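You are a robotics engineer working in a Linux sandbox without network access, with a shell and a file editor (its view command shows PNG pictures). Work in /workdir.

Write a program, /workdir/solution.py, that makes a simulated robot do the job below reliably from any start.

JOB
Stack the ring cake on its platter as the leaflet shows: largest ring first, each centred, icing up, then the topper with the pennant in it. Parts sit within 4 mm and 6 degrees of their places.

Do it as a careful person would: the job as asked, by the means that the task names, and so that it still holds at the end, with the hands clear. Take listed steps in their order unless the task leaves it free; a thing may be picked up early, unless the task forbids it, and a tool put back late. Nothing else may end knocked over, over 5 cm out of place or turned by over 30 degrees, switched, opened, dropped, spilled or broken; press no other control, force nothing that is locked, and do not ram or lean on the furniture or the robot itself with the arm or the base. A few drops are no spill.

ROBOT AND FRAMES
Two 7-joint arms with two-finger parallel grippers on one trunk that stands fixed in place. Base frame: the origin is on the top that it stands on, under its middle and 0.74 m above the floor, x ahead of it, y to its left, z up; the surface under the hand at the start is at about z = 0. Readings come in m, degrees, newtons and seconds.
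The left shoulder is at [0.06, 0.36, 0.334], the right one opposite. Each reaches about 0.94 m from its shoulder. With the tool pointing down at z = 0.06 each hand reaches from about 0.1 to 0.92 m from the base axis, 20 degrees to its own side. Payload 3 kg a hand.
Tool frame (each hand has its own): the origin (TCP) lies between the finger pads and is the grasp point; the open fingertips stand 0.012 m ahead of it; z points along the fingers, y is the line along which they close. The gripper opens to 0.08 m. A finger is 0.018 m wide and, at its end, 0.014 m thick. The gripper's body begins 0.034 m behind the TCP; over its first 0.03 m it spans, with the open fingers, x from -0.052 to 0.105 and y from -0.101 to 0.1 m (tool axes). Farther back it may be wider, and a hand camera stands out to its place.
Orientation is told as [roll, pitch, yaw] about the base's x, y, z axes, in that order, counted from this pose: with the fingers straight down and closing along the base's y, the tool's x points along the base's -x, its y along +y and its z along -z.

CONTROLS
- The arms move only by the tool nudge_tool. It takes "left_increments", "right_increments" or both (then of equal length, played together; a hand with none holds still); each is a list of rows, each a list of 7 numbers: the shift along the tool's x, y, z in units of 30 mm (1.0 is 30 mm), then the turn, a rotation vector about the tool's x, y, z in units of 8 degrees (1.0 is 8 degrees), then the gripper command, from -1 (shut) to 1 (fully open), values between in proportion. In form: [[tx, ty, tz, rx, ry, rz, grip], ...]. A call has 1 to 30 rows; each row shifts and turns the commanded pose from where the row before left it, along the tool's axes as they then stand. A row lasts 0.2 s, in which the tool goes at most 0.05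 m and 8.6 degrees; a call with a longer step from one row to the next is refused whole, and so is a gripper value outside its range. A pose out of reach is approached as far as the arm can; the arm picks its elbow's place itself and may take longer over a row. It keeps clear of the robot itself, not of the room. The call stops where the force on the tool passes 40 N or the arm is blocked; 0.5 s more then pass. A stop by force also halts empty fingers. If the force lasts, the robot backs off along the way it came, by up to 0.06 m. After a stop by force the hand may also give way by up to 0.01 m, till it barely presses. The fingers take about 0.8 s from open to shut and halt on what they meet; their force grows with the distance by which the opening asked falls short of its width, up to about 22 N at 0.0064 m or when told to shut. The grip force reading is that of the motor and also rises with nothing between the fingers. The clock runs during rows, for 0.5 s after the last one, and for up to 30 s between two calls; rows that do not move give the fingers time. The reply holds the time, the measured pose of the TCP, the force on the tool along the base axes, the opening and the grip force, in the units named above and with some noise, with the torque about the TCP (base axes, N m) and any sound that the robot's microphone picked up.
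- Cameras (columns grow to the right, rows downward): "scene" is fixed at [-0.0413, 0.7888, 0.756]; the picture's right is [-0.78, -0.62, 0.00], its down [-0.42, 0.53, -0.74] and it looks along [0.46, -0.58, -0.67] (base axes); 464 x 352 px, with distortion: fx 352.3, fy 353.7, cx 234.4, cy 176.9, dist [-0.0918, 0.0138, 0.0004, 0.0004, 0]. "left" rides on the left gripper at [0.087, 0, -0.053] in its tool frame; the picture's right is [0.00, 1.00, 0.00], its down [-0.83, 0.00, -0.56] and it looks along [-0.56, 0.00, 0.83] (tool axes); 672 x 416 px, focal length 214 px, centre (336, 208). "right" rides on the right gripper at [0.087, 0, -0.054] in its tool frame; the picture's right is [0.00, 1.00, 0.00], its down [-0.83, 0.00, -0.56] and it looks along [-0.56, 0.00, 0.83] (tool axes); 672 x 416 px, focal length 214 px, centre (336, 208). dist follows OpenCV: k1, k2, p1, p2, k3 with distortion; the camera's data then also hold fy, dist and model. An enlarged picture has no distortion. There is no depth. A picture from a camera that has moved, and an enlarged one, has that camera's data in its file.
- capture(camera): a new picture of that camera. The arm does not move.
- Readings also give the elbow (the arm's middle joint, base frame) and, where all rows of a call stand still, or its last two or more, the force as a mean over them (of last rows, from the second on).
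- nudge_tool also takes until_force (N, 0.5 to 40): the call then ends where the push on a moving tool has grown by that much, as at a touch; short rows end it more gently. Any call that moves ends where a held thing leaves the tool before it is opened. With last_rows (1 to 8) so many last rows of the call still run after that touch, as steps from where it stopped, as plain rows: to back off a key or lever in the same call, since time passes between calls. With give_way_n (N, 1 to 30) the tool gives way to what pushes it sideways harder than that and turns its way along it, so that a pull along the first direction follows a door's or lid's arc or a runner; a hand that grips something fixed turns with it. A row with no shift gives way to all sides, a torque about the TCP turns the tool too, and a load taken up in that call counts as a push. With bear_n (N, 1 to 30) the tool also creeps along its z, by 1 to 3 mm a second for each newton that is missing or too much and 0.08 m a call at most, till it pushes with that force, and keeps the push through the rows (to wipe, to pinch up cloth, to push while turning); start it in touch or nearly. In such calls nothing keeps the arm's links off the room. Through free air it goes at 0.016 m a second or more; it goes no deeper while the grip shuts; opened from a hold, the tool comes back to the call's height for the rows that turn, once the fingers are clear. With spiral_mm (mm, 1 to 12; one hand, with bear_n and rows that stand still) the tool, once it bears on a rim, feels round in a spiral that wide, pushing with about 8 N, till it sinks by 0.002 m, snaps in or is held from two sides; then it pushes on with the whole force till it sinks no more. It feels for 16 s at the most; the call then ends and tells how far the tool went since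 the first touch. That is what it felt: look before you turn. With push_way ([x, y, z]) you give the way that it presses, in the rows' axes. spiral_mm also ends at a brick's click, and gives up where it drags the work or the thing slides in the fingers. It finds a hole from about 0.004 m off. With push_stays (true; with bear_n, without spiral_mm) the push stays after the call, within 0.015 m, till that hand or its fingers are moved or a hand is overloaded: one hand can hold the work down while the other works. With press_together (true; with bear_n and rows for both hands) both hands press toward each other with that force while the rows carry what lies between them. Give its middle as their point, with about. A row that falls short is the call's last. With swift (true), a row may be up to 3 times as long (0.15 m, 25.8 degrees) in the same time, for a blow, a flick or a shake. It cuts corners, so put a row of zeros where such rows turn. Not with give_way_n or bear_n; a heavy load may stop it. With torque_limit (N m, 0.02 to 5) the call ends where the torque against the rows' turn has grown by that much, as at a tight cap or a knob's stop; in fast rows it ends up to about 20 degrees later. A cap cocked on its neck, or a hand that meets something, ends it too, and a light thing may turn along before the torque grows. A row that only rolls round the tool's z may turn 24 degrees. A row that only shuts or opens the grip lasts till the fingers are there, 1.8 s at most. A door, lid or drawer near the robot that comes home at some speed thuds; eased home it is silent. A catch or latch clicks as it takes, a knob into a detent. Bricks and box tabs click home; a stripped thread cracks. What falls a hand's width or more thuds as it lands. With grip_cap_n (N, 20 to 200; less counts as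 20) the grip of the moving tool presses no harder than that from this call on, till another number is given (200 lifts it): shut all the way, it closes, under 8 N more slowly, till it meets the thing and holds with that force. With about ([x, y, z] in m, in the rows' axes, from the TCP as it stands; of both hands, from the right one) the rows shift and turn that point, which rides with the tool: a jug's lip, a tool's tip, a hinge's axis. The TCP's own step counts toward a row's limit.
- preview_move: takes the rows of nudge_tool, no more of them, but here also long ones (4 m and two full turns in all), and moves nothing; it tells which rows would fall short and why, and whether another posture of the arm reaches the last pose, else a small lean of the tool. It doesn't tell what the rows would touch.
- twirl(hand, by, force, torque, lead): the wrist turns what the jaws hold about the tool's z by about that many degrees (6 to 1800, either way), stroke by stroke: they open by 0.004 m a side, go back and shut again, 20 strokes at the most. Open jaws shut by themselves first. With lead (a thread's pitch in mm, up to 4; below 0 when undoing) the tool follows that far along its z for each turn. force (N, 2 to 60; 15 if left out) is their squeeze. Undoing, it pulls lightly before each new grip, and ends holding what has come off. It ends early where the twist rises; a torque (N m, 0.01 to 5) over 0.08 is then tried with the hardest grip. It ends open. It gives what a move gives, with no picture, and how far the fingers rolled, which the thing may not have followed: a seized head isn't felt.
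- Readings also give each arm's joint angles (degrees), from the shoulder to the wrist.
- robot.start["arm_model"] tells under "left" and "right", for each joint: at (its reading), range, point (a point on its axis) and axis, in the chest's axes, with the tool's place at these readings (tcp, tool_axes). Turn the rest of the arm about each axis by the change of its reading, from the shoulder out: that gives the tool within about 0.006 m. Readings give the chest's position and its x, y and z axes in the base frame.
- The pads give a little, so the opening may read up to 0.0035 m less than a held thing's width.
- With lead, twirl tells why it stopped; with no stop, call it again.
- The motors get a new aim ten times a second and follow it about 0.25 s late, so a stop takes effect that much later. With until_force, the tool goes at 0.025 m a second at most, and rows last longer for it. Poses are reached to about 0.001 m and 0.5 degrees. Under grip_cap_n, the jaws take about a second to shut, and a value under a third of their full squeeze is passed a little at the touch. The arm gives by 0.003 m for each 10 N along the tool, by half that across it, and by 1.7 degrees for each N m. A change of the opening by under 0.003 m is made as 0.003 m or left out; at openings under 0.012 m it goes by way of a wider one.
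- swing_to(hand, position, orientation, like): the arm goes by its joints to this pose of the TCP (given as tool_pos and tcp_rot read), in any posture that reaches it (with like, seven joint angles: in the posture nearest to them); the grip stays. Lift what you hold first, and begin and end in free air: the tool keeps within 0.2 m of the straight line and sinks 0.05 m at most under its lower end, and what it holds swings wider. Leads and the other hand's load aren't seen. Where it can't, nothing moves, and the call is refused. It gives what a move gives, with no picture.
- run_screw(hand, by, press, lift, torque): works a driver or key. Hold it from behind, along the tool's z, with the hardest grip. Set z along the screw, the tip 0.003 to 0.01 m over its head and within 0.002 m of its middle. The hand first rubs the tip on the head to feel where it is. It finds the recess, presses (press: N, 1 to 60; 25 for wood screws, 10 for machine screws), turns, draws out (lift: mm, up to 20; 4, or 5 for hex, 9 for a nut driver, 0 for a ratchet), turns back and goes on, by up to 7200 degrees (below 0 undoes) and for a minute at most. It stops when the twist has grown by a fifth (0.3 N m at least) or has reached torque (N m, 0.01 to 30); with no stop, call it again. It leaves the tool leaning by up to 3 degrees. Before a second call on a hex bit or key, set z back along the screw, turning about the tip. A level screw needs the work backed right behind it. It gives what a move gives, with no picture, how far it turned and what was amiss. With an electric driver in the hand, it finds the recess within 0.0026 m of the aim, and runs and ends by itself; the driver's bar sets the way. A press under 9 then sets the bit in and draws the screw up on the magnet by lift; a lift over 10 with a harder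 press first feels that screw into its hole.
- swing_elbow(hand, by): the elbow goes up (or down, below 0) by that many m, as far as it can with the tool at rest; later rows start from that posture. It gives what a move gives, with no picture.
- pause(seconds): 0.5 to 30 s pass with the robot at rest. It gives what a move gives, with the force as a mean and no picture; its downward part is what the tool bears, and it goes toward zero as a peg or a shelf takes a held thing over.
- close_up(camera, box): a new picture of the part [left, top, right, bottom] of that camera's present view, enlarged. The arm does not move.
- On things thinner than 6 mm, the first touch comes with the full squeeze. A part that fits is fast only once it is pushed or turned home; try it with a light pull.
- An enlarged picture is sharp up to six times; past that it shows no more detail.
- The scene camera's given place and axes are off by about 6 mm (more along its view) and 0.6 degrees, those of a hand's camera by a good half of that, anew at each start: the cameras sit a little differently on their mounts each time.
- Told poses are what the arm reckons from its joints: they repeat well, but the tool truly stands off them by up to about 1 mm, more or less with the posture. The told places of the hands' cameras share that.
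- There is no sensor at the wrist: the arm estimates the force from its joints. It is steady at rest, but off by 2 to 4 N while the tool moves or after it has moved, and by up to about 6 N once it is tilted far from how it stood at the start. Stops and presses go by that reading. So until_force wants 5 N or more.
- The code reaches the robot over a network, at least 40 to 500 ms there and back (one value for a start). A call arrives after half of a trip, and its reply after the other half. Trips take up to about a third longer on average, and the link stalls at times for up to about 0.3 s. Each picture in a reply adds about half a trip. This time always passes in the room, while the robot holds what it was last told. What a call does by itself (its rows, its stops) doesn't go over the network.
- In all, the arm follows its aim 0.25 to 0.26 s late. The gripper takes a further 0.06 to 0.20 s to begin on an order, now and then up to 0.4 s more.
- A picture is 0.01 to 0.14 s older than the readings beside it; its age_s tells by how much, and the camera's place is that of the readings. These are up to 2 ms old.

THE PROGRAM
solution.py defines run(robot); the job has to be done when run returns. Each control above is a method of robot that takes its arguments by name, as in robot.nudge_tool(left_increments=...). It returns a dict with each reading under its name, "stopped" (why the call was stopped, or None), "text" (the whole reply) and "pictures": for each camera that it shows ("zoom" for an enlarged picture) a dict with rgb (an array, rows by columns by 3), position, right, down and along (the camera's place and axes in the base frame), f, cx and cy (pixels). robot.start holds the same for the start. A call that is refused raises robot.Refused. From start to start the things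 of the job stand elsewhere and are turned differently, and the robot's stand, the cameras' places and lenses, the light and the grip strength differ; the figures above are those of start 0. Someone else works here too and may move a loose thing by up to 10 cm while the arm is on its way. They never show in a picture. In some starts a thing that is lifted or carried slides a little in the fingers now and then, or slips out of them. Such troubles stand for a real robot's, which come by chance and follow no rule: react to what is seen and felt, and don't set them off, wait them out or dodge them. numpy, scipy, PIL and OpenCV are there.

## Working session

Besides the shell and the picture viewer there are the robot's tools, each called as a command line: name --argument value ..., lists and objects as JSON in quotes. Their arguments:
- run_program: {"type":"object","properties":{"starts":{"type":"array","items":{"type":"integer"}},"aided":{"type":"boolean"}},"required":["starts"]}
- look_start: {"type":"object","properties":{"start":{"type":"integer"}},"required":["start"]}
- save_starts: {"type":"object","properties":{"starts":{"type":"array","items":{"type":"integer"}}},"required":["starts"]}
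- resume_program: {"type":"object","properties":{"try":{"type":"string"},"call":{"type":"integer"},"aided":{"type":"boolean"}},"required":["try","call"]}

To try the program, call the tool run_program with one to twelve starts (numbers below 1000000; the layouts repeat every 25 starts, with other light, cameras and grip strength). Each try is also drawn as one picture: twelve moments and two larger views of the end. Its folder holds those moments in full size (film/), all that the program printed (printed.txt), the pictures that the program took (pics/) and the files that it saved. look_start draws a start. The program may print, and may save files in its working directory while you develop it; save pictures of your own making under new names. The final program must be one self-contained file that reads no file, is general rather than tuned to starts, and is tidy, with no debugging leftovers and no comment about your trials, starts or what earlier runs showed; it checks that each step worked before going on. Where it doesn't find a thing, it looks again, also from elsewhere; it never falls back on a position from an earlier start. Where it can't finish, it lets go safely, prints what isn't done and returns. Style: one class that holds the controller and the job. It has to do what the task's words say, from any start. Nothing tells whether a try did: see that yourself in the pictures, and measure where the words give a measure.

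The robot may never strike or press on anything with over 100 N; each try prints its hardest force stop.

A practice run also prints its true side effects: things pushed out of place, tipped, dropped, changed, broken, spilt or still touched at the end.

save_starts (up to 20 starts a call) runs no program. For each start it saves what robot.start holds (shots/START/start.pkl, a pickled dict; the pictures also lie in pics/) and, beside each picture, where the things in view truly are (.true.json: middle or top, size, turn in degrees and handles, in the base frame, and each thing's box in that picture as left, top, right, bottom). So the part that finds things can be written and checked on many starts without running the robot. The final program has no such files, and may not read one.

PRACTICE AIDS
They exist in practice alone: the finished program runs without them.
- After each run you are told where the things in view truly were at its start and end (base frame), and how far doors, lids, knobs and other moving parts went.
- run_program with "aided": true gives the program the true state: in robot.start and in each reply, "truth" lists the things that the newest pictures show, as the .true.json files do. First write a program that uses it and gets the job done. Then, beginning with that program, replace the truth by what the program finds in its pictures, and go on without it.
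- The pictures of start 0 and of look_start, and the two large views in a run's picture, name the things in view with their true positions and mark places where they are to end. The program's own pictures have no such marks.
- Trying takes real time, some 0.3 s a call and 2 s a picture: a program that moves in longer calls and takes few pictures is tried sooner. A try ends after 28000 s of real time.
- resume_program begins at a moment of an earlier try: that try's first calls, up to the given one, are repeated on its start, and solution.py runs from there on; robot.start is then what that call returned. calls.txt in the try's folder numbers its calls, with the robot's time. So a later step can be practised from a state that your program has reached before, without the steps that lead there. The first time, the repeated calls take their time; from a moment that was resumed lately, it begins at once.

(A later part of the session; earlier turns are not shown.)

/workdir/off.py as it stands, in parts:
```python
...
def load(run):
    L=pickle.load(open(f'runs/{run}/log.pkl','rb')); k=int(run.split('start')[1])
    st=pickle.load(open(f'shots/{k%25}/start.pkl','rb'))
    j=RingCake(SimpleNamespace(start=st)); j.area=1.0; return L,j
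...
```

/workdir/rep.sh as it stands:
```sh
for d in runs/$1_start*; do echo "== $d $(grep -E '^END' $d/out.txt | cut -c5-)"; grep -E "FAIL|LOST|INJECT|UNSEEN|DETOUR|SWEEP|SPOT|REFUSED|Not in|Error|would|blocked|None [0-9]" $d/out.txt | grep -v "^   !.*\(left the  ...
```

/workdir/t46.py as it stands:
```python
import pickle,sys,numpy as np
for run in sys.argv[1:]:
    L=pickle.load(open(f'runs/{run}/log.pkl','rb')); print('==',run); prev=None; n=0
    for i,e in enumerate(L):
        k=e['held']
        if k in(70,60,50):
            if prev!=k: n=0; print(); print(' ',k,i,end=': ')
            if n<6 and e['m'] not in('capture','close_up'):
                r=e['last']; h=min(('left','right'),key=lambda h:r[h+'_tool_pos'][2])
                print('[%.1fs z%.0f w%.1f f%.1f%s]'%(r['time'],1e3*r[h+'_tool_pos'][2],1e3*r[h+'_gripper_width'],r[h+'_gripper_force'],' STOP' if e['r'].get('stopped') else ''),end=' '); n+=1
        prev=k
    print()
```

run_program --starts '[220,17,52,219]' --aided true

```text
start 220: the program ran to its end; ended at 738 s after 455 calls; force stops 0; side effects: none; picture: runs/057_start220/film.png
truly, at the start (base frame, m): almond cake ring middle [0.44, -0.205, 0.012], turned -90.0 degrees; almond cake ring middle [0.445, -0.025, 0.012], turned -90.0 degrees; almond cake ring middle [0.45, 0.495, 0.012], turned -90.0 degrees; almond cake ring middle [0.285, 0.055, 0.012], turned -90.0 degrees; almond cake ring middle [0.31, 0.435, 0.012], turned -90.0 degrees; almond cake ring middle [0.295, -0.09, 0.012], turned -90.0 degrees; almond cake ring middle [0.29, -0.225, 0.012], turned -90.0 degrees; almond cake ring middle [0.47, 0.12, 0.012], turned -90.0 degrees; almond cake ring middle [0.465, 0.36, 0.012], turned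 -90.0 degrees; almond cake ring middle [0.33, 0.548, 0.012], turned -90.0 degrees; almond cake ring middle [0.44, -0.205, 0.012], turned -90.0 degrees; striped cake topper middle [0.485, 0.275, 0.029], turned -90.0 degrees; cake pennant middle [0.485, 0.19, 0.046], turned -90.0 degrees; ring cake leaflet middle [0.63, 0.145, 0.133], turned -90.0 degrees; cake platter middle [0.3, 0.25, 0.015], turned -90.0 degrees; pastry board middle [0.36, 0.145, 0.013], turned -90.0 degrees
truly, at the end (base frame, m): almond cake ring middle [0.299, 0.25, 0.032], turned 10.0 degrees; almond cake ring middle [0.299, 0.25, 0.045], turned -65.0 degrees; almond cake ring middle [0.3, 0.251, 0.058], turned -140.0 degrees; almond cake ring middle [0.299, 0.25, 0.071], turned -95.0 degrees; almond cake ring middle [0.3, 0.25, 0.084], turned -139.0 degrees; almond cake ring middle [0.299, 0.25, 0.097], turned -65.0 degrees; almond cake ring middle [0.299, 0.25, 0.11], turned -80.0 degrees; almond cake ring middle [0.299, 0.251, 0.123], turned -66.0 degrees; almond cake ring middle [0.301, 0.25, 0.136], turned -111.0 degrees; almond cake ring middle [0.3, 0.25, 0.149], turned -157.0 degrees; almond cake ring middle [0.299, 0.251, 0.162], turned -53.0 degrees; striped cake topper middle [0.3, 0.251, 0.178], turned -88.0 degrees; cake pennant middle [0.298, 0.231, 0.215], turned -95.0 degrees

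start 17: the program ran to its end; ended at 676 s after 456 calls; force stops 0; side effects: none; picture: runs/057_start17/film.png
truly, at the start (base frame, m): almond cake ring middle [0.44, -0.255, 0.012], turned -90.0 degrees; almond cake ring middle [0.445, -0.075, 0.012], turned -90.0 degrees; almond cake ring middle [0.45, 0.445, 0.012], turned -90.0 degrees; almond cake ring middle [0.285, 0.005, 0.012], turned -90.0 degrees; almond cake ring middle [0.31, 0.385, 0.012], turned -90.0 degrees; almond cake ring middle [0.295, -0.14, 0.012], turned -90.0 degrees; almond cake ring middle [0.273, -0.285, 0.012], turned -170.0 degrees; almond cake ring middle [0.47, 0.07, 0.012], turned -90.0 degrees; almond cake ring middle [0.465, 0.31, 0.012], turned -90.0 degrees; almond cake ring middle [0.33, 0.498, 0.012], turned -90.0 degrees; almond cake ring middle [0.44, -0.255, 0.012], turned -90.0 degrees; striped cake topper middle [0.485, 0.225, 0.029], turned -90.0 degrees; cake pennant middle [0.485, 0.14, 0.046], turned -90.0 degrees; ring cake leaflet middle [0.63, 0.095, 0.133], turned -90.0 degrees; cake platter middle [0.3, 0.2, 0.015], turned -90.0 degrees; pastry board middle [0.36, 0.095, 0.013], turned -90.0 degrees
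truly, at the end (base frame, m): almond cake ring middle [0.3, 0.199, 0.032], turned -30.0 degrees; almond cake ring middle [0.301, 0.199, 0.045], turned -45.0 degrees; almond cake ring middle [0.299, 0.2, 0.058], turned -150.0 degrees; almond cake ring middle [0.301, 0.2, 0.071], turned -75.0 degrees; almond cake ring middle [0.3, 0.201, 0.084], turned -120.0 degrees; almond cake ring middle [0.301, 0.2, 0.097], turned -75.0 degrees; almond cake ring middle [0.301, 0.201, 0.11], turned -150.0 degrees; almond cake ring middle [0.301, 0.2, 0.123], turned -75.0 degrees; almond cake ring middle [0.3, 0.2, 0.136], turned -120.0 degrees; almond cake ring middle [0.3, 0.2, 0.149], turned -136.0 degrees; almond cake ring middle [0.301, 0.2, 0.162], turned -31.0 degrees; striped cake topper middle [0.3, 0.2, 0.178], turned -90.0 degrees; cake pennant middle [0.299, 0.18, 0.215], turned -92.0 degrees

start 52: the program ran to its end; ended at 725 s after 458 calls; force stops 0; side effects: none; picture: runs/057_start52/film.png
truly, at the start (base frame, m): almond cake ring middle [0.44, -0.205, 0.012], turned -90.0 degrees; almond cake ring middle [0.445, -0.025, 0.012], turned -90.0 degrees; almond cake ring middle [0.45, 0.495, 0.012], turned -90.0 degrees; almond cake ring middle [0.285, 0.055, 0.012], turned -90.0 degrees; almond cake ring middle [0.31, 0.435, 0.012], turned -90.0 degrees; almond cake ring middle [0.295, -0.09, 0.012], turned -90.0 degrees; almond cake ring middle [0.29, -0.225, 0.012], turned -90.0 degrees; almond cake ring middle [0.47, 0.12, 0.012], turned -90.0 degrees; almond cake ring middle [0.448, 0.346, 0.012], turned 7.0 degrees; almond cake ring middle [0.33, 0.548, 0.012], turned -90.0 degrees; almond cake ring middle [0.44, -0.205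, 0.012], turned -90.0 degrees; striped cake topper middle [0.485, 0.275, 0.029], turned -90.0 degrees; cake pennant middle [0.485, 0.19, 0.046], turned -90.0 degrees; ring cake leaflet middle [0.63, 0.145, 0.133], turned -90.0 degrees; cake platter middle [0.3, 0.25, 0.015], turned -90.0 degrees; pastry board middle [0.36, 0.145, 0.013], turned -90.0 degrees
truly, at the end (base frame, m): almond cake ring middle [0.3, 0.249, 0.032], turned 10.0 degrees; almond cake ring middle [0.299, 0.25, 0.045], turned -65.0 degrees; almond cake ring middle [0.3, 0.25, 0.058], turned -140.0 degrees; almond cake ring middle [0.299, 0.25, 0.071], turned -95.0 degrees; almond cake ring middle [0.299, 0.249, 0.084], turned -140.0 degrees; almond cake ring middle [0.299, 0.25, 0.097], turned -64.0 degrees; almond cake ring middle [0.3, 0.25, 0.11], turned -79.0 degrees; almond cake ring middle [0.3, 0.25, 0.123], turned -64.0 degrees; almond cake ring middle [0.3, 0.25, 0.136], turned -19.0 degrees; almond cake ring middle [0.3, 0.25, 0.149], turned -155.0 degrees; almond cake ring middle [0.3, 0.25, 0.162], turned -51.0 degrees; striped cake topper middle [0.3, 0.251, 0.178], turned -89.0 degrees; cake pennant middle [0.301, 0.23, 0.215], turned -89.0 degrees

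start 219: the program ran to its end; ended at 628 s after 470 calls; force stops 0; side effects: none; picture: runs/057_start219/film.png
truly, at the start (base frame, m): almond cake ring middle [0.44, -0.205, 0.012], turned -90.0 degrees; almond cake ring middle [0.445, -0.025, 0.012], turned -90.0 degrees; almond cake ring middle [0.45, 0.495, 0.012], turned -90.0 degrees; almond cake ring middle [0.285, 0.055, 0.012], turned -90.0 degrees; almond cake ring middle [0.31, 0.435, 0.012], turned -90.0 degrees; almond cake ring middle [0.295, -0.09, 0.012], turned -90.0 degrees; almond cake ring middle [0.29, -0.225, 0.012], turned -90.0 degrees; almond cake ring middle [0.47, 0.12, 0.012], turned -90.0 degrees; almond cake ring middle [0.465, 0.36, 0.012], turned -90.0 degrees; almond cake ring middle [0.33, 0.548, 0.012], turned -90.0 degrees; almond cake ring middle [0.44, -0.205, 0.012], turned -90.0 degrees; striped cake topper middle [0.485, 0.275, 0.029], turned -90.0 degrees; cake pennant middle [0.485, 0.19, 0.046], turned -90.0 degrees; ring cake leaflet middle [0.63, 0.145, 0.133], turned -90.0 degrees; cake platter middle [0.3, 0.25, 0.015], turned -90.0 degrees; pastry board middle [0.36, 0.145, 0.013], turned -90.0 degrees
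truly, at the end (base frame, m): almond cake ring middle [0.299, 0.251, 0.032], turned -40.0 degrees; almond cake ring middle [0.299, 0.25, 0.045], turned -55.0 degrees; almond cake ring middle [0.299, 0.25, 0.058], turned -130.0 degrees; almond cake ring middle [0.299, 0.25, 0.071], turned -85.0 degrees; almond cake ring middle [0.3, 0.25, 0.084], turned -130.0 degrees; almond cake ring middle [0.299, 0.25, 0.097], turned -85.0 degrees; almond cake ring middle [0.299, 0.25, 0.11], turned -71.0 degrees; almond cake ring middle [0.299, 0.251, 0.123], turned -58.0 degrees; almond cake ring middle [0.3, 0.25, 0.136], turned -103.0 degrees; almond cake ring middle [0.299, 0.25, 0.149], turned -149.0 degrees; almond cake ring middle [0.298, 0.251, 0.162], turned -45.0 degrees; striped cake topper middle [0.299, 0.251, 0.178], turned -83.0 degrees; cake pennant middle [0.299, 0.23, 0.215], turned -89.0 degrees
```

```bash
cd /workdir; cp job_v8.py solution.py; bash rep.sh 057 150 12; python3 t46.py $(ls runs | grep ^057) | cut -c1-200
```

```text
== runs/057_start17 150:0,-1 140:1,-1 130:-1,0 120:1,0 110:0,1 100:1,0 90:1,1 80:1,0 70:0,0 60:0,0 50:1,0 topper:0,0 pennant:-1,-2/3 675.4
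   see 110 0.04 -51.2,33.6,-0.4 FAIL
   SPOT 110 True 1.00 0.6,0.5,-0.4 172
   check 110 FAIL 61.3,152.5,-72.0 true 61.0,152.0,-19.6 0 267.6
== runs/057_start219 150:-1,1 140:-1,0 130:-1,0 120:-1,0 110:0,0 100:-1,0 90:-1,0 80:-1,1 70:0,0 60:-1,0 50:-2,1 topper:-1,1 pennant:-1,-2/3 628.2
   held 50 0.96 UNSEEN [0.438, -0.204, 0.012] tilt 0 yaw -91.0 0.0467 0.0
   LOST 50 [0.4398, -0.2038, 0.0897] 502.8
   SPOT 50 True 1.00 -0.2,0.5,-0.4 379
   check 50 FAIL 138.9,-453.9,-150.0 true 138.0,-454.0,-19.6 0 506.8
== runs/057_start220 150:-1,0 140:-1,0 130:0,1 120:-1,0 110:0,0 100:-1,0 90:-1,0 80:-1,1 70:1,0 60:0,0 50:-1,1 topper:0,1 pennant:-2,-1/4 737.1
   see 50 0.00 -17.7,-92.5,-0.4 FAIL
   SPOT 50 True 1.00 -0.5,0.3,-0.4 368
   check 50 FAIL 156.5,-362.3,-150.0 true 157.0,-362.0,-19.6 0 595.4
== runs/057_start52 150:0,-1 140:-1,0 130:0,0 120:-1,0 110:-1,-1 100:-1,0 90:0,0 80:0,0 70:0,0 60:0,0 50:0,0 topper:0,1 pennant:1,-2 724.8
   see 100 0.03 -45.6,36.7,-0.4 FAIL
   SPOT 100 True 1.00 -0.5,-1.0,-0.4 204
   check 100 FAIL 39.2,-377.8,-85.0 true 40.0,-377.0,-19.6 0 333.9
== 057_start17

  70 319: [477.5s z20 w60.1 f9.6 STOP] [478.6s z20 w65.5 f1.0] [479.8s z20 w65.1 f1.5] [481.4s z51 w65.1 f1.3] [485.0s z158 w65.1 f1.6] [487.4s z147 w65.1 f0.8] 
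  60 352: [518.5s z20 w53.8 f2.9 STOP] [519.7s z20 w53.4 f1.8] [520.9s z20 w53.4 f2.1] [522.0s z20 w53.4 f2.1] [523.6s z51 w53.4 f2.0] [527.8s z171 w53.4 f2.1] 
  50 388: [569.9s z19 w43.7 f2.9 STOP] [571.0s z19 w43.7 f2.2] [572.2s z19 w43.7 f2.6] [573.3s z19 w43.7 f2.3] [574.9s z48 w43.7 f2.2] [580.7s z182 w43.7 f2.3] 
== 057_start219

  70 299: [410.1s z20 w65.8 f1.8] [411.1s z20 w65.5 f1.7] [412.1s z20 w65.5 f1.4] [413.6s z50 w65.5 f1.0] [417.0s z158 w65.5 f1.6] [419.0s z147 w65.5 f1.7] 
  60 332: [447.2s z20 w55.4 f2.1] [448.3s z20 w55.4 f1.8] [449.7s z50 w55.4 f1.2] [453.7s z171 w55.4 f1.9] [455.8s z161 w55.4 f1.3] [457.3s z161 w78.3 f0.0] 
  50 366: [492.8s z20 w46.7 f3.9] [493.9s z20 w46.4 f3.2] [494.9s z20 w46.4 f2.7] [496.4s z50 w46.7 f0.1] [497.6s z50 w46.7 f0.0] [498.7s z50 w46.7 f0.1] 
  50 403: [534.5s z18 w45.8 f1.8] [535.5s z18 w45.8 f1.9] [536.5s z18 w45.8 f2.7] [538.0s z48 w45.5 f1.1] [543.1s z182 w45.5 f1.5] [545.2s z172 w45.5 f1.7] 
== 057_start220

  70 299: [493.1s z20 w63.1 f3.1 STOP] [494.8s z20 w65.5 f0.9] [496.6s z20 w65.9 f1.7] [498.5s z50 w65.7 f1.1] [503.1s z158 w65.8 f1.0] [505.8s z147 w65.8 f1.1] 
  60 332: [540.9s z21 w49.7 f8.7 STOP] [542.2s z21 w55.5 f1.2] [543.5s z21 w55.4 f1.3] [545.1s z50 w55.4 f0.9] [549.9s z172 w55.4 f1.4] [552.5s z161 w55.4 f1.0] 
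  50 387: [624.7s z19 w43.6 f2.8 STOP] [626.0s z19 w43.3 f2.7] [627.2s z19 w43.3 f1.8] [628.5s z19 w43.3 f1.9] [630.1s z48 w43.3 f2.2] [635.5s z183 w43.3 f1.0] 
== 057_start52

  70 318: [509.2s z20 w60.5 f2.7 STOP] [510.9s z20 w65.1 f0.8] [512.2s z20 w65.1 f0.9] [513.8s z51 w65.1 f1.1] [517.5s z158 w65.1 f1.3] [520.1s z148 w65.1 f0.7] 
  60 351: [554.0s z21 w53.2 f3.1 STOP] [555.8s z21 w52.8 f2.8] [557.0s z21 w52.8 f3.1] [558.7s z21 w54.9 f1.6] [559.9s z21 w54.9 f1.8] [561.6s z51 w54.9 f1.7] 
  50 388: [611.2s z18 w45.1 f1.0 STOP] [612.5s z18 w45.1 f1.5] [613.7s z18 w45.1 f1.6] [615.3s z48 w45.1 f2.2] [621.0s z182 w45.1 f1.5] [623.5s z172 w45.1 f1.7] 
```

```bash
cd /workdir; cp job.py job_v9.py; cp job.py solution.py; grep -nE "open\(|import " solution.py
```

```text
7:from itertools import product
8:from types import SimpleNamespace
10:import cv2
11:import numpy as np
12:from scipy.spatial.transform import Rotation
```

run_program --starts '[222,223,224,225,226,227,228,229,230,231,232,233]'

```text
start 222: the program ran to its end; ended at 619 s after 452 calls; force stops 0; side effects: none; picture: runs/058_start222/film.png
truly, at the start (base frame, m): almond cake ring middle [0.44, -0.205, 0.012], turned -90.0 degrees; almond cake ring middle [0.445, -0.025, 0.012], turned -90.0 degrees; almond cake ring middle [0.45, 0.495, 0.012], turned -90.0 degrees; almond cake ring middle [0.285, 0.055, 0.012], turned -90.0 degrees; almond cake ring middle [0.31, 0.435, 0.012], turned -90.0 degrees; almond cake ring middle [0.295, -0.09, 0.012], turned -90.0 degrees; almond cake ring middle [0.29, -0.225, 0.012], turned -90.0 degrees; almond cake ring middle [0.47, 0.12, 0.012], turned -90.0 degrees; almond cake ring middle [0.465, 0.36, 0.012], turned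 -90.0 degrees; almond cake ring middle [0.33, 0.548, 0.012], turned -90.0 degrees; almond cake ring middle [0.44, -0.205, 0.012], turned -90.0 degrees; striped cake topper middle [0.485, 0.275, 0.029], turned -90.0 degrees; cake pennant middle [0.485, 0.19, 0.046], turned -90.0 degrees; ring cake leaflet middle [0.63, 0.145, 0.133], turned -90.0 degrees; cake platter middle [0.3, 0.25, 0.015], turned -90.0 degrees; pastry board middle [0.36, 0.145, 0.013], turned -90.0 degrees
truly, at the end (base frame, m): almond cake ring middle [0.3, 0.25, 0.032], turned 10.0 degrees; almond cake ring middle [0.3, 0.25, 0.045], turned -65.0 degrees; almond cake ring middle [0.3, 0.25, 0.058], turned -140.0 degrees; almond cake ring middle [0.301, 0.25, 0.071], turned -95.0 degrees; almond cake ring middle [0.3, 0.25, 0.084], turned -139.0 degrees; almond cake ring middle [0.3, 0.25, 0.097], turned -64.0 degrees; almond cake ring middle [0.3, 0.25, 0.11], turned -78.0 degrees; almond cake ring middle [0.3, 0.251, 0.123], turned -63.0 degrees; almond cake ring middle [0.3, 0.249, 0.136], turned -108.0 degrees; almond cake ring middle [0.301, 0.249, 0.149], turned -154.0 degrees; almond cake ring middle [0.299, 0.25, 0.162], turned -75.0 degrees; striped cake topper middle [0.299, 0.25, 0.178], turned -89.0 degrees; cake pennant middle [0.299, 0.23, 0.215], turned -89.0 degrees
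The cake is stacked, with topper and pennant.

start 223: the program ran to its end; ended at 633 s after 466 calls; force stops 0; side effects: none; picture: runs/058_start223/film.png
truly, at the start (base frame, m): almond cake ring middle [0.44, -0.205, 0.012], turned -90.0 degrees; almond cake ring middle [0.445, -0.025, 0.012], turned -90.0 degrees; almond cake ring middle [0.45, 0.495, 0.012], turned -90.0 degrees; almond cake ring middle [0.285, 0.055, 0.012], turned -90.0 degrees; almond cake ring middle [0.31, 0.435, 0.012], turned -90.0 degrees; almond cake ring middle [0.295, -0.09, 0.012], turned -90.0 degrees; almond cake ring middle [0.29, -0.225, 0.012], turned -90.0 degrees; almond cake ring middle [0.47, 0.12, 0.012], turned -90.0 degrees; almond cake ring middle [0.465, 0.36, 0.012], turned -90.0 degrees; almond cake ring middle [0.33, 0.548, 0.012], turned -90.0 degrees; almond cake ring middle [0.44, -0.205, 0.012], turned -90.0 degrees; striped cake topper middle [0.485, 0.275, 0.029], turned -90.0 degrees; cake pennant middle [0.485, 0.19, 0.046], turned -90.0 degrees; ring cake leaflet middle [0.63, 0.145, 0.133], turned -90.0 degrees; cake platter middle [0.3, 0.25, 0.015], turned -90.0 degrees; yellow t-shirt middle [0.356, -0.375, 0.045], its own corners (two of the hem, then the upper outer ends) [[0.354, -0.438, 0.007], [0.351, -0.386, 0.006], [0.452, -0.319, 0.006], [0.273, -0.424, 0.006]], the middle of its top edge [0.38, -0.322, 0.021], 16% lying open
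truly, at the end (base frame, m): almond cake ring middle [0.299, 0.251, 0.032], turned 10.0 degrees; almond cake ring middle [0.299, 0.25, 0.045], turned -66.0 degrees; almond cake ring middle [0.3, 0.25, 0.058], turned -141.0 degrees; almond cake ring middle [0.299, 0.249, 0.071], turned -96.0 degrees; almond cake ring middle [0.3, 0.25, 0.084], turned -140.0 degrees; almond cake ring middle [0.299, 0.251, 0.097], turned -66.0 degrees; almond cake ring middle [0.299, 0.251, 0.11], turned -80.0 degrees; almond cake ring middle [0.299, 0.251, 0.123], turned -66.0 degrees; almond cake ring middle [0.3, 0.25, 0.136], turned -111.0 degrees; almond cake ring middle [0.3, 0.25, 0.149], turned -157.0 degrees; almond cake ring middle [0.299, 0.251, 0.162], turned -82.0 degrees; striped cake topper middle [0.3, 0.252, 0.178], turned -83.0 degrees; cake pennant middle [0.3, 0.231, 0.215], turned -89.0 degrees
The cake is stacked, with topper and pennant.

start 224: the program ran to its end; ended at 800 s after 439 calls; force stops 0; side effects: none; picture: runs/058_start224/film.png
truly, at the start (base frame, m): almond cake ring middle [0.44, -0.205, 0.012], turned -90.0 degrees; almond cake ring middle [0.445, -0.025, 0.012], turned -90.0 degrees; almond cake ring middle [0.45, 0.495, 0.012], turned -90.0 degrees; almond cake ring middle [0.285, 0.055, 0.012], turned -90.0 degrees; almond cake ring middle [0.31, 0.435, 0.012], turned -90.0 degrees; almond cake ring middle [0.295, -0.09, 0.012], turned -90.0 degrees; almond cake ring middle [0.29, -0.225, 0.012], turned -90.0 degrees; almond cake ring middle [0.47, 0.12, 0.012], turned -90.0 degrees; almond cake ring middle [0.465, 0.36, 0.012], turned -90.0 degrees; almond cake ring middle [0.33, 0.548, 0.012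], turned -90.0 degrees; almond cake ring middle [0.44, -0.205, 0.012], turned -90.0 degrees; striped cake topper middle [0.485, 0.275, 0.029], turned -90.0 degrees; cake pennant middle [0.485, 0.19, 0.046], turned -90.0 degrees; ring cake leaflet middle [0.63, 0.145, 0.133], turned -90.0 degrees; cake platter middle [0.3, 0.25, 0.015], turned -90.0 degrees; pastry board middle [0.36, 0.145, 0.013], turned -90.0 degrees
truly, at the end (base frame, m): almond cake ring middle [0.3, 0.25, 0.032], turned 10.0 degrees; almond cake ring middle [0.299, 0.25, 0.045], turned -65.0 degrees; almond cake ring middle [0.3, 0.251, 0.058], turned -140.0 degrees; almond cake ring middle [0.299, 0.25, 0.071], turned -95.0 degrees; almond cake ring middle [0.3, 0.25, 0.084], turned -139.0 degrees; almond cake ring middle [0.299, 0.25, 0.097], turned -65.0 degrees; almond cake ring middle [0.3, 0.25, 0.11], turned -80.0 degrees; almond cake ring middle [0.299, 0.249, 0.123], turned -66.0 degrees; almond cake ring middle [0.3, 0.251, 0.136], turned -111.0 degrees; almond cake ring middle [0.3, 0.25, 0.149], turned -157.0 degrees; almond cake ring middle [0.3, 0.25, 0.162], turned -81.0 degrees; striped cake topper middle [0.3, 0.249, 0.178], turned -89.0 degrees; cake pennant middle [0.299, 0.229, 0.215], turned -90.0 degrees
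The cake is stacked, with topper and pennant.

start 225: the program ran to its end; ended at 734 s after 435 calls; force stops 0; side effects: none; picture: runs/058_start225/film.png
truly, at the start (base frame, m): almond cake ring middle [0.44, -0.205, 0.012], turned -90.0 degrees; almond cake ring middle [0.445, -0.025, 0.012], turned -90.0 degrees; almond cake ring middle [0.45, 0.495, 0.012], turned -90.0 degrees; almond cake ring middle [0.285, 0.055, 0.012], turned -90.0 degrees; almond cake ring middle [0.31, 0.435, 0.012], turned -90.0 degrees; almond cake ring middle [0.295, -0.09, 0.012], turned -90.0 degrees; almond cake ring middle [0.306, -0.211, 0.012], turned 1.0 degrees; almond cake ring middle [0.47, 0.12, 0.012], turned -90.0 degrees; almond cake ring middle [0.465, 0.36, 0.012], turned -90.0 degrees; almond cake ring middle [0.33, 0.548, 0.012], turned -90.0 degrees; almond cake ring middle [0.44, -0.205, 0.012], turned -90.0 degrees; striped cake topper middle [0.485, 0.275, 0.029], turned -90.0 degrees; cake pennant middle [0.485, 0.19, 0.046], turned -90.0 degrees; ring cake leaflet middle [0.63, 0.145, 0.133], turned -90.0 degrees; cake platter middle [0.3, 0.25, 0.015], turned -90.0 degrees; pastry board middle [0.36, 0.145, 0.013], turned -90.0 degrees
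truly, at the end (base frame, m): almond cake ring middle [0.3, 0.249, 0.032], turned -1.0 degrees; almond cake ring middle [0.299, 0.25, 0.045], turned -46.0 degrees; almond cake ring middle [0.3, 0.251, 0.058], turned -121.0 degrees; almond cake ring middle [0.3, 0.251, 0.071], turned -76.0 degrees; almond cake ring middle [0.3, 0.25, 0.084], turned -120.0 degrees; almond cake ring middle [0.301, 0.25, 0.097], turned -76.0 degrees; almond cake ring middle [0.299, 0.25, 0.11], turned 30.0 degrees; almond cake ring middle [0.3, 0.251, 0.123], turned -75.0 degrees; almond cake ring middle [0.301, 0.251, 0.136], turned -90.0 degrees; almond cake ring middle [0.301, 0.251, 0.149], turned -135.0 degrees; almond cake ring middle [0.301, 0.25, 0.162], turned -62.0 degrees; striped cake topper middle [0.301, 0.25, 0.178], turned -89.0 degrees; cake pennant middle [0.299, 0.23, 0.215], turned -92.0 degrees
The cake is stacked, with topper and pennant.

start 226: the program ran to its end; ended at 702 s after 431 calls; force stops 0; side effects: none; picture: runs/058_start226/film.png
truly, at the start (base frame, m): almond cake ring middle [0.44, -0.205, 0.012], turned -90.0 degrees; almond cake ring middle [0.445, -0.025, 0.012], turned -90.0 degrees; almond cake ring middle [0.45, 0.495, 0.012], turned -90.0 degrees; almond cake ring middle [0.285, 0.055, 0.012], turned -90.0 degrees; almond cake ring middle [0.31, 0.435, 0.012], turned -90.0 degrees; almond cake ring middle [0.295, -0.09, 0.012], turned -90.0 degrees; almond cake ring middle [0.274, -0.222, 0.012], turned 20.0 degrees; almond cake ring middle [0.47, 0.12, 0.012], turned -90.0 degrees; almond cake ring middle [0.446, 0.347, 0.012], turned -2.0 degrees; almond cake ring middle [0.33, 0.548, 0.012],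 turned -90.0 degrees; almond cake ring middle [0.44, -0.205, 0.012], turned -90.0 degrees; striped cake topper middle [0.485, 0.275, 0.029], turned -90.0 degrees; cake pennant middle [0.485, 0.19, 0.046], turned -90.0 degrees; ring cake leaflet middle [0.63, 0.145, 0.133], turned -90.0 degrees; cake platter middle [0.3, 0.25, 0.015], turned -90.0 degrees; pastry board middle [0.36, 0.145, 0.013], turned -90.0 degrees
truly, at the end (base frame, m): almond cake ring middle [0.299, 0.251, 0.032], turned 10.0 degrees; almond cake ring middle [0.299, 0.25, 0.045], turned -65.0 degrees; almond cake ring middle [0.3, 0.25, 0.058], turned -140.0 degrees; almond cake ring middle [0.299, 0.25, 0.071], turned -95.0 degrees; almond cake ring middle [0.3, 0.249, 0.084], turned -140.0 degrees; almond cake ring middle [0.299, 0.249, 0.097], turned -65.0 degrees; almond cake ring middle [0.299, 0.25, 0.11], turned 41.0 degrees; almond cake ring middle [0.3, 0.251, 0.123], turned -65.0 degrees; almond cake ring middle [0.299, 0.25, 0.136], turned -22.0 degrees; almond cake ring middle [0.3, 0.249, 0.149], turned -157.0 degrees; almond cake ring middle [0.299, 0.25, 0.162], turned -76.0 degrees; striped cake topper middle [0.299, 0.25, 0.178], turned -89.0 degrees; cake pennant middle [0.3, 0.23, 0.215], turned -88.0 degrees
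The cake is stacked, with topper and pennant.

start 227: the program ran to its end; ended at 573 s after 440 calls; force stops 0; side effects: none; picture: runs/058_start227/film.png
truly, at the start (base frame, m): almond cake ring middle [0.44, -0.205, 0.012], turned -90.0 degrees; almond cake ring middle [0.445, -0.025, 0.012], turned -90.0 degrees; almond cake ring middle [0.45, 0.495, 0.012], turned -90.0 degrees; almond cake ring middle [0.285, 0.055, 0.012], turned -90.0 degrees; almond cake ring middle [0.31, 0.435, 0.012], turned -90.0 degrees; almond cake ring middle [0.295, -0.09, 0.012], turned -90.0 degrees; almond cake ring middle [0.29, -0.225, 0.012], turned -90.0 degrees; almond cake ring middle [0.47, 0.12, 0.012], turned -90.0 degrees; almond cake ring middle [0.448, 0.346, 0.012], turned 7.0 degrees; almond cake ring middle [0.33, 0.548, 0.012], turned -90.0 degrees; almond cake ring middle [0.44, -0.205, 0.012], turned -90.0 degrees; striped cake topper middle [0.485, 0.275, 0.029], turned -90.0 degrees; cake pennant middle [0.485, 0.19, 0.046], turned -90.0 degrees; ring cake leaflet middle [0.63, 0.145, 0.133], turned -90.0 degrees; pastry board middle [0.36, 0.145, 0.013], turned -90.0 degrees; cake platter middle [0.3, 0.25, 0.015], turned -90.0 degrees
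truly, at the end (base frame, m): almond cake ring middle [0.301, 0.249, 0.032], turned 10.0 degrees; almond cake ring middle [0.3, 0.248, 0.045], turned -65.0 degrees; almond cake ring middle [0.3, 0.251, 0.058], turned -140.0 degrees; almond cake ring middle [0.301, 0.25, 0.071], turned -94.0 degrees; almond cake ring middle [0.3, 0.251, 0.084], turned -138.0 degrees; almond cake ring middle [0.301, 0.249, 0.097], turned -63.0 degrees; almond cake ring middle [0.3, 0.249, 0.11], turned -77.0 degrees; almond cake ring middle [0.301, 0.25, 0.123], turned -63.0 degrees; almond cake ring middle [0.3, 0.251, 0.136], turned -18.0 degrees; almond cake ring middle [0.3, 0.251, 0.149], turned -154.0 degrees; almond cake ring middle [0.3, 0.25, 0.162], turned -47.0 degrees; striped cake topper middle [0.3, 0.251, 0.178], turned -90.0 degrees; cake pennant middle [0.3, 0.23, 0.215], turned -92.0 degrees
The cake is stacked, with topper and pennant.

start 228: the program ran to its end; ended at 641 s after 505 calls; force stops 0; side effects: none; picture: runs/058_start228/film.png
truly, at the start (base frame, m): almond cake ring middle [0.44, -0.255, 0.012], turned -90.0 degrees; almond cake ring middle [0.445, -0.075, 0.012], turned -90.0 degrees; almond cake ring middle [0.45, 0.445, 0.012], turned -90.0 degrees; almond cake ring middle [0.285, 0.005, 0.012], turned -90.0 degrees; almond cake ring middle [0.31, 0.385, 0.012], turned -90.0 degrees; almond cake ring middle [0.295, -0.14, 0.012], turned -90.0 degrees; almond cake ring middle [0.273, -0.269, 0.012], turned -35.0 degrees; almond cake ring middle [0.47, 0.07, 0.012], turned -90.0 degrees; almond cake ring middle [0.465, 0.31, 0.012], turned -90.0 degrees; almond cake ring middle [0.33, 0.498, 0.012], turned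 -90.0 degrees; almond cake ring middle [0.44, -0.255, 0.012], turned -90.0 degrees; striped cake topper middle [0.485, 0.225, 0.029], turned -90.0 degrees; cake pennant middle [0.485, 0.14, 0.046], turned -90.0 degrees; ring cake leaflet middle [0.63, 0.095, 0.133], turned -90.0 degrees; cake platter middle [0.3, 0.2, 0.015], turned -90.0 degrees; pastry board middle [0.36, 0.095, 0.013], turned -90.0 degrees
truly, at the end (base frame, m): almond cake ring middle [0.3, 0.2, 0.032], turned -30.0 degrees; almond cake ring middle [0.301, 0.199, 0.045], turned -46.0 degrees; almond cake ring middle [0.3, 0.2, 0.058], turned -122.0 degrees; almond cake ring middle [0.3, 0.2, 0.071], turned -77.0 degrees; almond cake ring middle [0.301, 0.2, 0.084], turned -122.0 degrees; almond cake ring middle [0.301, 0.199, 0.097], turned -77.0 degrees; almond cake ring middle [0.302, 0.201, 0.11], turned -1.0 degrees; almond cake ring middle [0.3, 0.2, 0.123], turned -77.0 degrees; almond cake ring middle [0.3, 0.2, 0.136], turned -123.0 degrees; almond cake ring middle [0.3, 0.2, 0.149], turned -139.0 degrees; almond cake ring middle [0.301, 0.2, 0.162], turned -34.0 degrees; striped cake topper middle [0.301, 0.201, 0.178], turned -89.0 degrees; cake pennant middle [0.303, 0.18, 0.215], turned -85.0 degrees
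The cake is stacked, with topper and pennant.

start 229: the program ran to its end; ended at 663 s after 452 calls; force stops 0; side effects: none; picture: runs/058_start229/film.png
truly, at the start (base frame, m): almond cake ring middle [0.44, -0.255, 0.012], turned -90.0 degrees; almond cake ring middle [0.445, -0.075, 0.012], turned -90.0 degrees; almond cake ring middle [0.506, 0.445, 0.012], turned 73.0 degrees; almond cake ring middle [0.285, 0.005, 0.012], turned -90.0 degrees; almond cake ring middle [0.31, 0.385, 0.012], turned -90.0 degrees; almond cake ring middle [0.295, -0.14, 0.012], turned -90.0 degrees; almond cake ring middle [0.293, -0.257, 0.012], turned -88.0 degrees; almond cake ring middle [0.47, 0.07, 0.012], turned -90.0 degrees; almond cake ring middle [0.465, 0.31, 0.012], turned -90.0 degrees; almond cake ring middle [0.33, 0.498, 0.012], turned -90.0 degrees; almond cake ring middle [0.44, -0.255, 0.012], turned -90.0 degrees; striped cake topper middle [0.485, 0.225, 0.029], turned -90.0 degrees; cake pennant middle [0.485, 0.14, 0.046], turned -90.0 degrees; ring cake leaflet middle [0.63, 0.095, 0.133], turned -90.0 degrees; pastry board middle [0.36, 0.095, 0.013], turned -90.0 degrees; cake platter middle [0.3, 0.2, 0.015], turned -90.0 degrees
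truly, at the end (base frame, m): almond cake ring middle [0.299, 0.2, 0.032], turned -30.0 degrees; almond cake ring middle [0.3, 0.199, 0.045], turned -45.0 degrees; almond cake ring middle [0.3, 0.201, 0.058], turned 30.0 degrees; almond cake ring middle [0.3, 0.2, 0.071], turned -75.0 degrees; almond cake ring middle [0.3, 0.201, 0.084], turned -120.0 degrees; almond cake ring middle [0.301, 0.199, 0.097], turned -75.0 degrees; almond cake ring middle [0.3, 0.2, 0.11], turned -28.0 degrees; almond cake ring middle [0.3, 0.2, 0.123], turned -74.0 degrees; almond cake ring middle [0.3, 0.2, 0.136], turned -119.0 degrees; almond cake ring middle [0.3, 0.2, 0.149], turned -135.0 degrees; almond cake ring middle [0.301, 0.199, 0.162], turned -33.0 degrees; striped cake topper middle [0.3, 0.2, 0.178], turned -89.0 degrees; cake pennant middle [0.301, 0.179, 0.215], turned -89.0 degrees
The cake is stacked, with topper and pennant.

start 230: the program ran to its end; ended at 614 s after 468 calls; force stops 0; side effects: none; picture: runs/058_start230/film.png
truly, at the start (base frame, m): almond cake ring middle [0.44, -0.205, 0.012], turned -90.0 degrees; almond cake ring middle [0.445, -0.025, 0.012], turned -90.0 degrees; almond cake ring middle [0.45, 0.495, 0.012], turned -90.0 degrees; almond cake ring middle [0.285, 0.055, 0.012], turned -90.0 degrees; almond cake ring middle [0.31, 0.435, 0.012], turned -90.0 degrees; almond cake ring middle [0.295, -0.09, 0.012], turned -90.0 degrees; almond cake ring middle [0.29, -0.225, 0.012], turned -90.0 degrees; almond cake ring middle [0.47, 0.12, 0.012], turned -90.0 degrees; almond cake ring middle [0.457, 0.351, 0.012], turned 117.0 degrees; almond cake ring middle [0.314, 0.541, 0.012], turned 102.0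 degrees; almond cake ring middle [0.44, -0.205, 0.012], turned -90.0 degrees; striped cake topper middle [0.485, 0.275, 0.029], turned -90.0 degrees; cake pennant middle [0.485, 0.19, 0.046], turned -90.0 degrees; ring cake leaflet middle [0.63, 0.145, 0.133], turned -90.0 degrees; cake platter middle [0.3, 0.25, 0.015], turned -90.0 degrees; pastry board middle [0.36, 0.145, 0.013], turned -90.0 degrees
truly, at the end (base frame, m): almond cake ring middle [0.3, 0.249, 0.032], turned 10.0 degrees; almond cake ring middle [0.3, 0.249, 0.045], turned -65.0 degrees; almond cake ring middle [0.3, 0.25, 0.058], turned -140.0 degrees; almond cake ring middle [0.3, 0.25, 0.071], turned -95.0 degrees; almond cake ring middle [0.3, 0.25, 0.084], turned -111.0 degrees; almond cake ring middle [0.3, 0.249, 0.097], turned -66.0 degrees; almond cake ring middle [0.301, 0.249, 0.11], turned -81.0 degrees; almond cake ring middle [0.3, 0.249, 0.123], turned -66.0 degrees; almond cake ring middle [0.301, 0.25, 0.136], turned 94.0 degrees; almond cake ring middle [0.3, 0.251, 0.149], turned 48.0 degrees; almond cake ring middle [0.301, 0.249, 0.162], turned -58.0 degrees; striped cake topper middle [0.3, 0.249, 0.178], turned -88.0 degrees; cake pennant middle [0.299, 0.228, 0.215], turned -92.0 degrees
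The cake is stacked, with topper and pennant.

start 231: the program ran to its end; ended at 661 s after 453 calls; force stops 0; side effects: none; picture: runs/058_start231/film.png
truly, at the start (base frame, m): almond cake ring middle [0.44, -0.205, 0.012], turned -90.0 degrees; almond cake ring middle [0.445, -0.025, 0.012], turned -90.0 degrees; almond cake ring middle [0.45, 0.495, 0.012], turned -90.0 degrees; almond cake ring middle [0.285, 0.055, 0.012], turned -90.0 degrees; almond cake ring middle [0.31, 0.435, 0.012], turned -90.0 degrees; almond cake ring middle [0.295, -0.09, 0.012], turned -90.0 degrees; almond cake ring middle [0.29, -0.225, 0.012], turned -90.0 degrees; almond cake ring middle [0.47, 0.12, 0.012], turned -90.0 degrees; almond cake ring middle [0.465, 0.36, 0.012], turned -90.0 degrees; almond cake ring middle [0.33, 0.548, 0.012], turned -90.0 degrees; almond cake ring middle [0.44, -0.205, 0.012], turned -90.0 degrees; striped cake topper middle [0.485, 0.275, 0.029], turned -90.0 degrees; cake pennant middle [0.485, 0.19, 0.046], turned -90.0 degrees; ring cake leaflet middle [0.635, 0.153, 0.133], turned -90.0 degrees; cake platter middle [0.3, 0.25, 0.015], turned -90.0 degrees; pastry board middle [0.36, 0.145, 0.013], turned -90.0 degrees
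truly, at the end (base frame, m): almond cake ring middle [0.299, 0.249, 0.032], turned 10.0 degrees; almond cake ring middle [0.3, 0.25, 0.045], turned -65.0 degrees; almond cake ring middle [0.3, 0.25, 0.058], turned -140.0 degrees; almond cake ring middle [0.299, 0.25, 0.071], turned -95.0 degrees; almond cake ring middle [0.3, 0.249, 0.084], turned -140.0 degrees; almond cake ring middle [0.299, 0.249, 0.097], turned -65.0 degrees; almond cake ring middle [0.3, 0.25, 0.11], turned -80.0 degrees; almond cake ring middle [0.299, 0.25, 0.123], turned -66.0 degrees; almond cake ring middle [0.3, 0.25, 0.136], turned -111.0 degrees; almond cake ring middle [0.3, 0.249, 0.149], turned -156.0 degrees; almond cake ring middle [0.299, 0.251, 0.162], turned -51.0 degrees; striped cake topper middle [0.3, 0.25, 0.178], turned -88.0 degrees; cake pennant middle [0.3, 0.23, 0.215], turned -88.0 degrees
The cake is stacked, with topper and pennant.

start 232: the program ran to its end; ended at 635 s after 434 calls; force stops 0; side effects: none; picture: runs/058_start232/film.png
truly, at the start (base frame, m): almond cake ring middle [0.44, -0.205, 0.012], turned -90.0 degrees; almond cake ring middle [0.445, -0.025, 0.012], turned -90.0 degrees; almond cake ring middle [0.511, 0.494, 0.012], turned -79.0 degrees; almond cake ring middle [0.285, 0.055, 0.012], turned -90.0 degrees; almond cake ring middle [0.31, 0.435, 0.012], turned -90.0 degrees; almond cake ring middle [0.295, -0.09, 0.012], turned -90.0 degrees; almond cake ring middle [0.271, -0.213, 0.012], turned -117.0 degrees; almond cake ring middle [0.47, 0.12, 0.012], turned -90.0 degrees; almond cake ring middle [0.46, 0.348, 0.012], turned -172.0 degrees; almond cake ring middle [0.338, 0.576, 0.012],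 turned -93.0 degrees; almond cake ring middle [0.44, -0.205, 0.012], turned -90.0 degrees; striped cake topper middle [0.485, 0.275, 0.029], turned -90.0 degrees; cake pennant middle [0.485, 0.19, 0.046], turned -90.0 degrees; ring cake leaflet middle [0.63, 0.145, 0.133], turned -90.0 degrees; cake platter middle [0.3, 0.25, 0.015], turned -90.0 degrees; pastry board middle [0.36, 0.145, 0.013], turned -90.0 degrees
truly, at the end (base frame, m): almond cake ring middle [0.3, 0.251, 0.032], turned 10.0 degrees; almond cake ring middle [0.3, 0.25, 0.045], turned -65.0 degrees; almond cake ring middle [0.3, 0.25, 0.058], turned -109.0 degrees; almond cake ring middle [0.301, 0.25, 0.071], turned -94.0 degrees; almond cake ring middle [0.3, 0.249, 0.084], turned -139.0 degrees; almond cake ring middle [0.301, 0.251, 0.097], turned -64.0 degrees; almond cake ring middle [0.298, 0.25, 0.11], turned -105.0 degrees; almond cake ring middle [0.301, 0.251, 0.123], turned -60.0 degrees; almond cake ring middle [0.3, 0.25, 0.136], turned 165.0 degrees; almond cake ring middle [0.3, 0.25, 0.149], turned -149.0 degrees; almond cake ring middle [0.3, 0.25, 0.162], turned -74.0 degrees; striped cake topper middle [0.301, 0.25, 0.178], turned -83.0 degrees; cake pennant middle [0.303, 0.23, 0.215], turned -84.0 degrees
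The cake is stacked, with topper and pennant.

start 233: the program ran to its end; ended at 548 s after 433 calls; force stops 0; side effects: none; picture: runs/058_start233/film.png
truly, at the start (base frame, m): almond cake ring middle [0.44, -0.205, 0.012], turned -90.0 degrees; almond cake ring middle [0.445, -0.025, 0.012], turned -90.0 degrees; almond cake ring middle [0.458, 0.482, 0.012], turned 89.0 degrees; almond cake ring middle [0.285, 0.055, 0.012], turned -90.0 degrees; almond cake ring middle [0.31, 0.435, 0.012], turned -90.0 degrees; almond cake ring middle [0.295, -0.09, 0.012], turned -90.0 degrees; almond cake ring middle [0.281, -0.21, 0.012], turned 179.0 degrees; almond cake ring middle [0.47, 0.12, 0.012], turned -90.0 degrees; almond cake ring middle [0.465, 0.36, 0.012], turned -90.0 degrees; almond cake ring middle [0.33, 0.548, 0.012], turned -90.0 degrees; almond cake ring middle [0.44, -0.205, 0.012], turned -90.0 degrees; striped cake topper middle [0.485, 0.275, 0.029], turned -90.0 degrees; cake pennant middle [0.485, 0.19, 0.046], turned -90.0 degrees; ring cake leaflet middle [0.63, 0.145, 0.133], turned -90.0 degrees; cake platter middle [0.3, 0.25, 0.015], turned -90.0 degrees; pastry board middle [0.36, 0.145, 0.013], turned -90.0 degrees
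truly, at the end (base frame, m): almond cake ring middle [0.3, 0.25, 0.032], turned 10.0 degrees; almond cake ring middle [0.299, 0.25, 0.045], turned -65.0 degrees; almond cake ring middle [0.3, 0.25, 0.058], turned 40.0 degrees; almond cake ring middle [0.299, 0.25, 0.071], turned -95.0 degrees; almond cake ring middle [0.3, 0.249, 0.084], turned -140.0 degrees; almond cake ring middle [0.3, 0.25, 0.097], turned -65.0 degrees; almond cake ring middle [0.299, 0.25, 0.11], turned -169.0 degrees; almond cake ring middle [0.3, 0.25, 0.123], turned -65.0 degrees; almond cake ring middle [0.301, 0.25, 0.136], turned -110.0 degrees; almond cake ring middle [0.3, 0.25, 0.149], turned -156.0 degrees; almond cake ring middle [0.3, 0.25, 0.162], turned -51.0 degrees; striped cake topper middle [0.3, 0.25, 0.178], turned -81.0 degrees; cake pennant middle [0.3, 0.23, 0.215], turned -89.0 degrees
The cake is stacked, with topper and pennant.
```

```bash
cd /workdir; cat > t48.py <<'E'
import glob,re,sys,os,numpy as np
# split each try into attempts by its pictures; list those that are out of the ordinary
for d in sorted(glob.glob('runs/%s_*'%sys.argv[1])):
    C=[l.split() for l in open(d+'/calls.txt')]; s=''.join({'nudge_tool':'n','swing_to':'s','capture':'c','close_up':'z','pause':'P'}[c[3]] for c in C)
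    pics=sorted(f[:-4] for f in os.listdir(d+'/pics') if f.endswith('.png'))[3:]; idx=[i for i,x in enumerate(s) if x in 'cz']
    assert len(pics)==len(idx),(len(pics),len(idx))
    out=[]
    for m in re.finditer(r'n{1,2}cn*P+n*c?|c(?=n+sn+c(?!z)n+sn+cz)',s):
        k=max(j for j,i in enumerate(idx) if i<m.end()); out.append('%s@%ss:%s'%('PAUSE' if 'P' in m[0] else 'refind',C[m.start()][1].split('.')[0],pics[k]))
    print(d[5:],len(s),'zooms',s.count('z'),'pauses',s.count('P'),out)
E
python3 t48.py 058
python3 - <<'E'
import pickle,glob
for f in sorted(glob.glob('/workdir/runs/05[037]*/log.pkl')):
    L=pickle.load(open(f,'rb')); seq=[]
    for e in L:
        t=e['T'].get('pennant')
        if t and (not seq or abs(seq[-1][1]-t['yaw'])>=1 or seq[-1][2]!=(e['held']=='pennant')): seq.append((round(t['centre'][2],3),t['yaw'],e['held']=='pennant'))
    print(f[14:-8],' '.join('%s%.3f:%d'%('H' if h else '',z,y) for z,y,h in seq[:12]))
E
```

```text
058_start222 452 zooms 45 pauses 0 ['refind@107s:085_right']
058_start223 466 zooms 45 pauses 0 []
058_start224 439 zooms 43 pauses 0 []
058_start225 435 zooms 43 pauses 0 []
058_start226 431 zooms 43 pauses 0 []
058_start227 439 zooms 43 pauses 0 []
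058_start228 505 zooms 48 pauses 9 ['refind@186s:162_right', 'PAUSE@494s:446_right']
058_start229 452 zooms 45 pauses 0 ['refind@350s:269_right']
058_start230 468 zooms 45 pauses 0 ['refind@248s:213_left']
058_start231 453 zooms 45 pauses 1 ['refind@304s:236_right', 'PAUSE@518s:402_left']
058_start232 434 zooms 43 pauses 0 []
058_start233 433 zooms 43 pauses 0 []
057_start17 0.046:-90 H0.046:-91 H0.215:-92 0.215:-92
057_start219 0.046:-90 H0.046:-89 0.215:-89
057_start220 0.046:-90 H0.046:-94 H0.243:-95 0.215:-95
057_start52 0.046:-90 H0.046:-89 0.215:-89
```

```bash
cd /workdir; cmp solution.py job.py && cmp job.py job_v9.py && echo same; wc -l solution.py; ls runs | tail -15; cat t48.py | head -40
```

```text
same
1265 solution.py
057_start219
057_start220
057_start52
058_start222
058_start223
058_start224
058_start225
058_start226
058_start227
058_start228
058_start229
058_start230
058_start231
058_start232
058_start233
import glob,re,sys,os,numpy as np
# split each try into attempts by its pictures; list those that are out of the ordinary
for d in sorted(glob.glob('runs/%s_*'%sys.argv[1])):
    C=[l.split() for l in open(d+'/calls.txt')]; s=''.join({'nudge_tool':'n','swing_to':'s','capture':'c','close_up':'z','pause':'P'}[c[3]] for c in C)
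    pics=sorted(f[:-4] for f in os.listdir(d+'/pics') if f.endswith('.png'))[3:]; idx=[i for i,x in enumerate(s) if x in 'cz']
    assert len(pics)==len(idx),(len(pics),len(idx))
    out=[]
    for m in re.finditer(r'n{1,2}cn*P+n*c?|c(?=n+sn+c(?!z)n+sn+cz)',s):
        k=max(j for j,i in enumerate(idx) if i<m.end()); out.append('%s@%ss:%s'%('PAUSE' if 'P' in m[0] else 'refind',C[m.start()][1].split('.')[0],pics[k]))
    print(d[5:],len(s),'zooms',s.count('z'),'pauses',s.count('P'),out)
```

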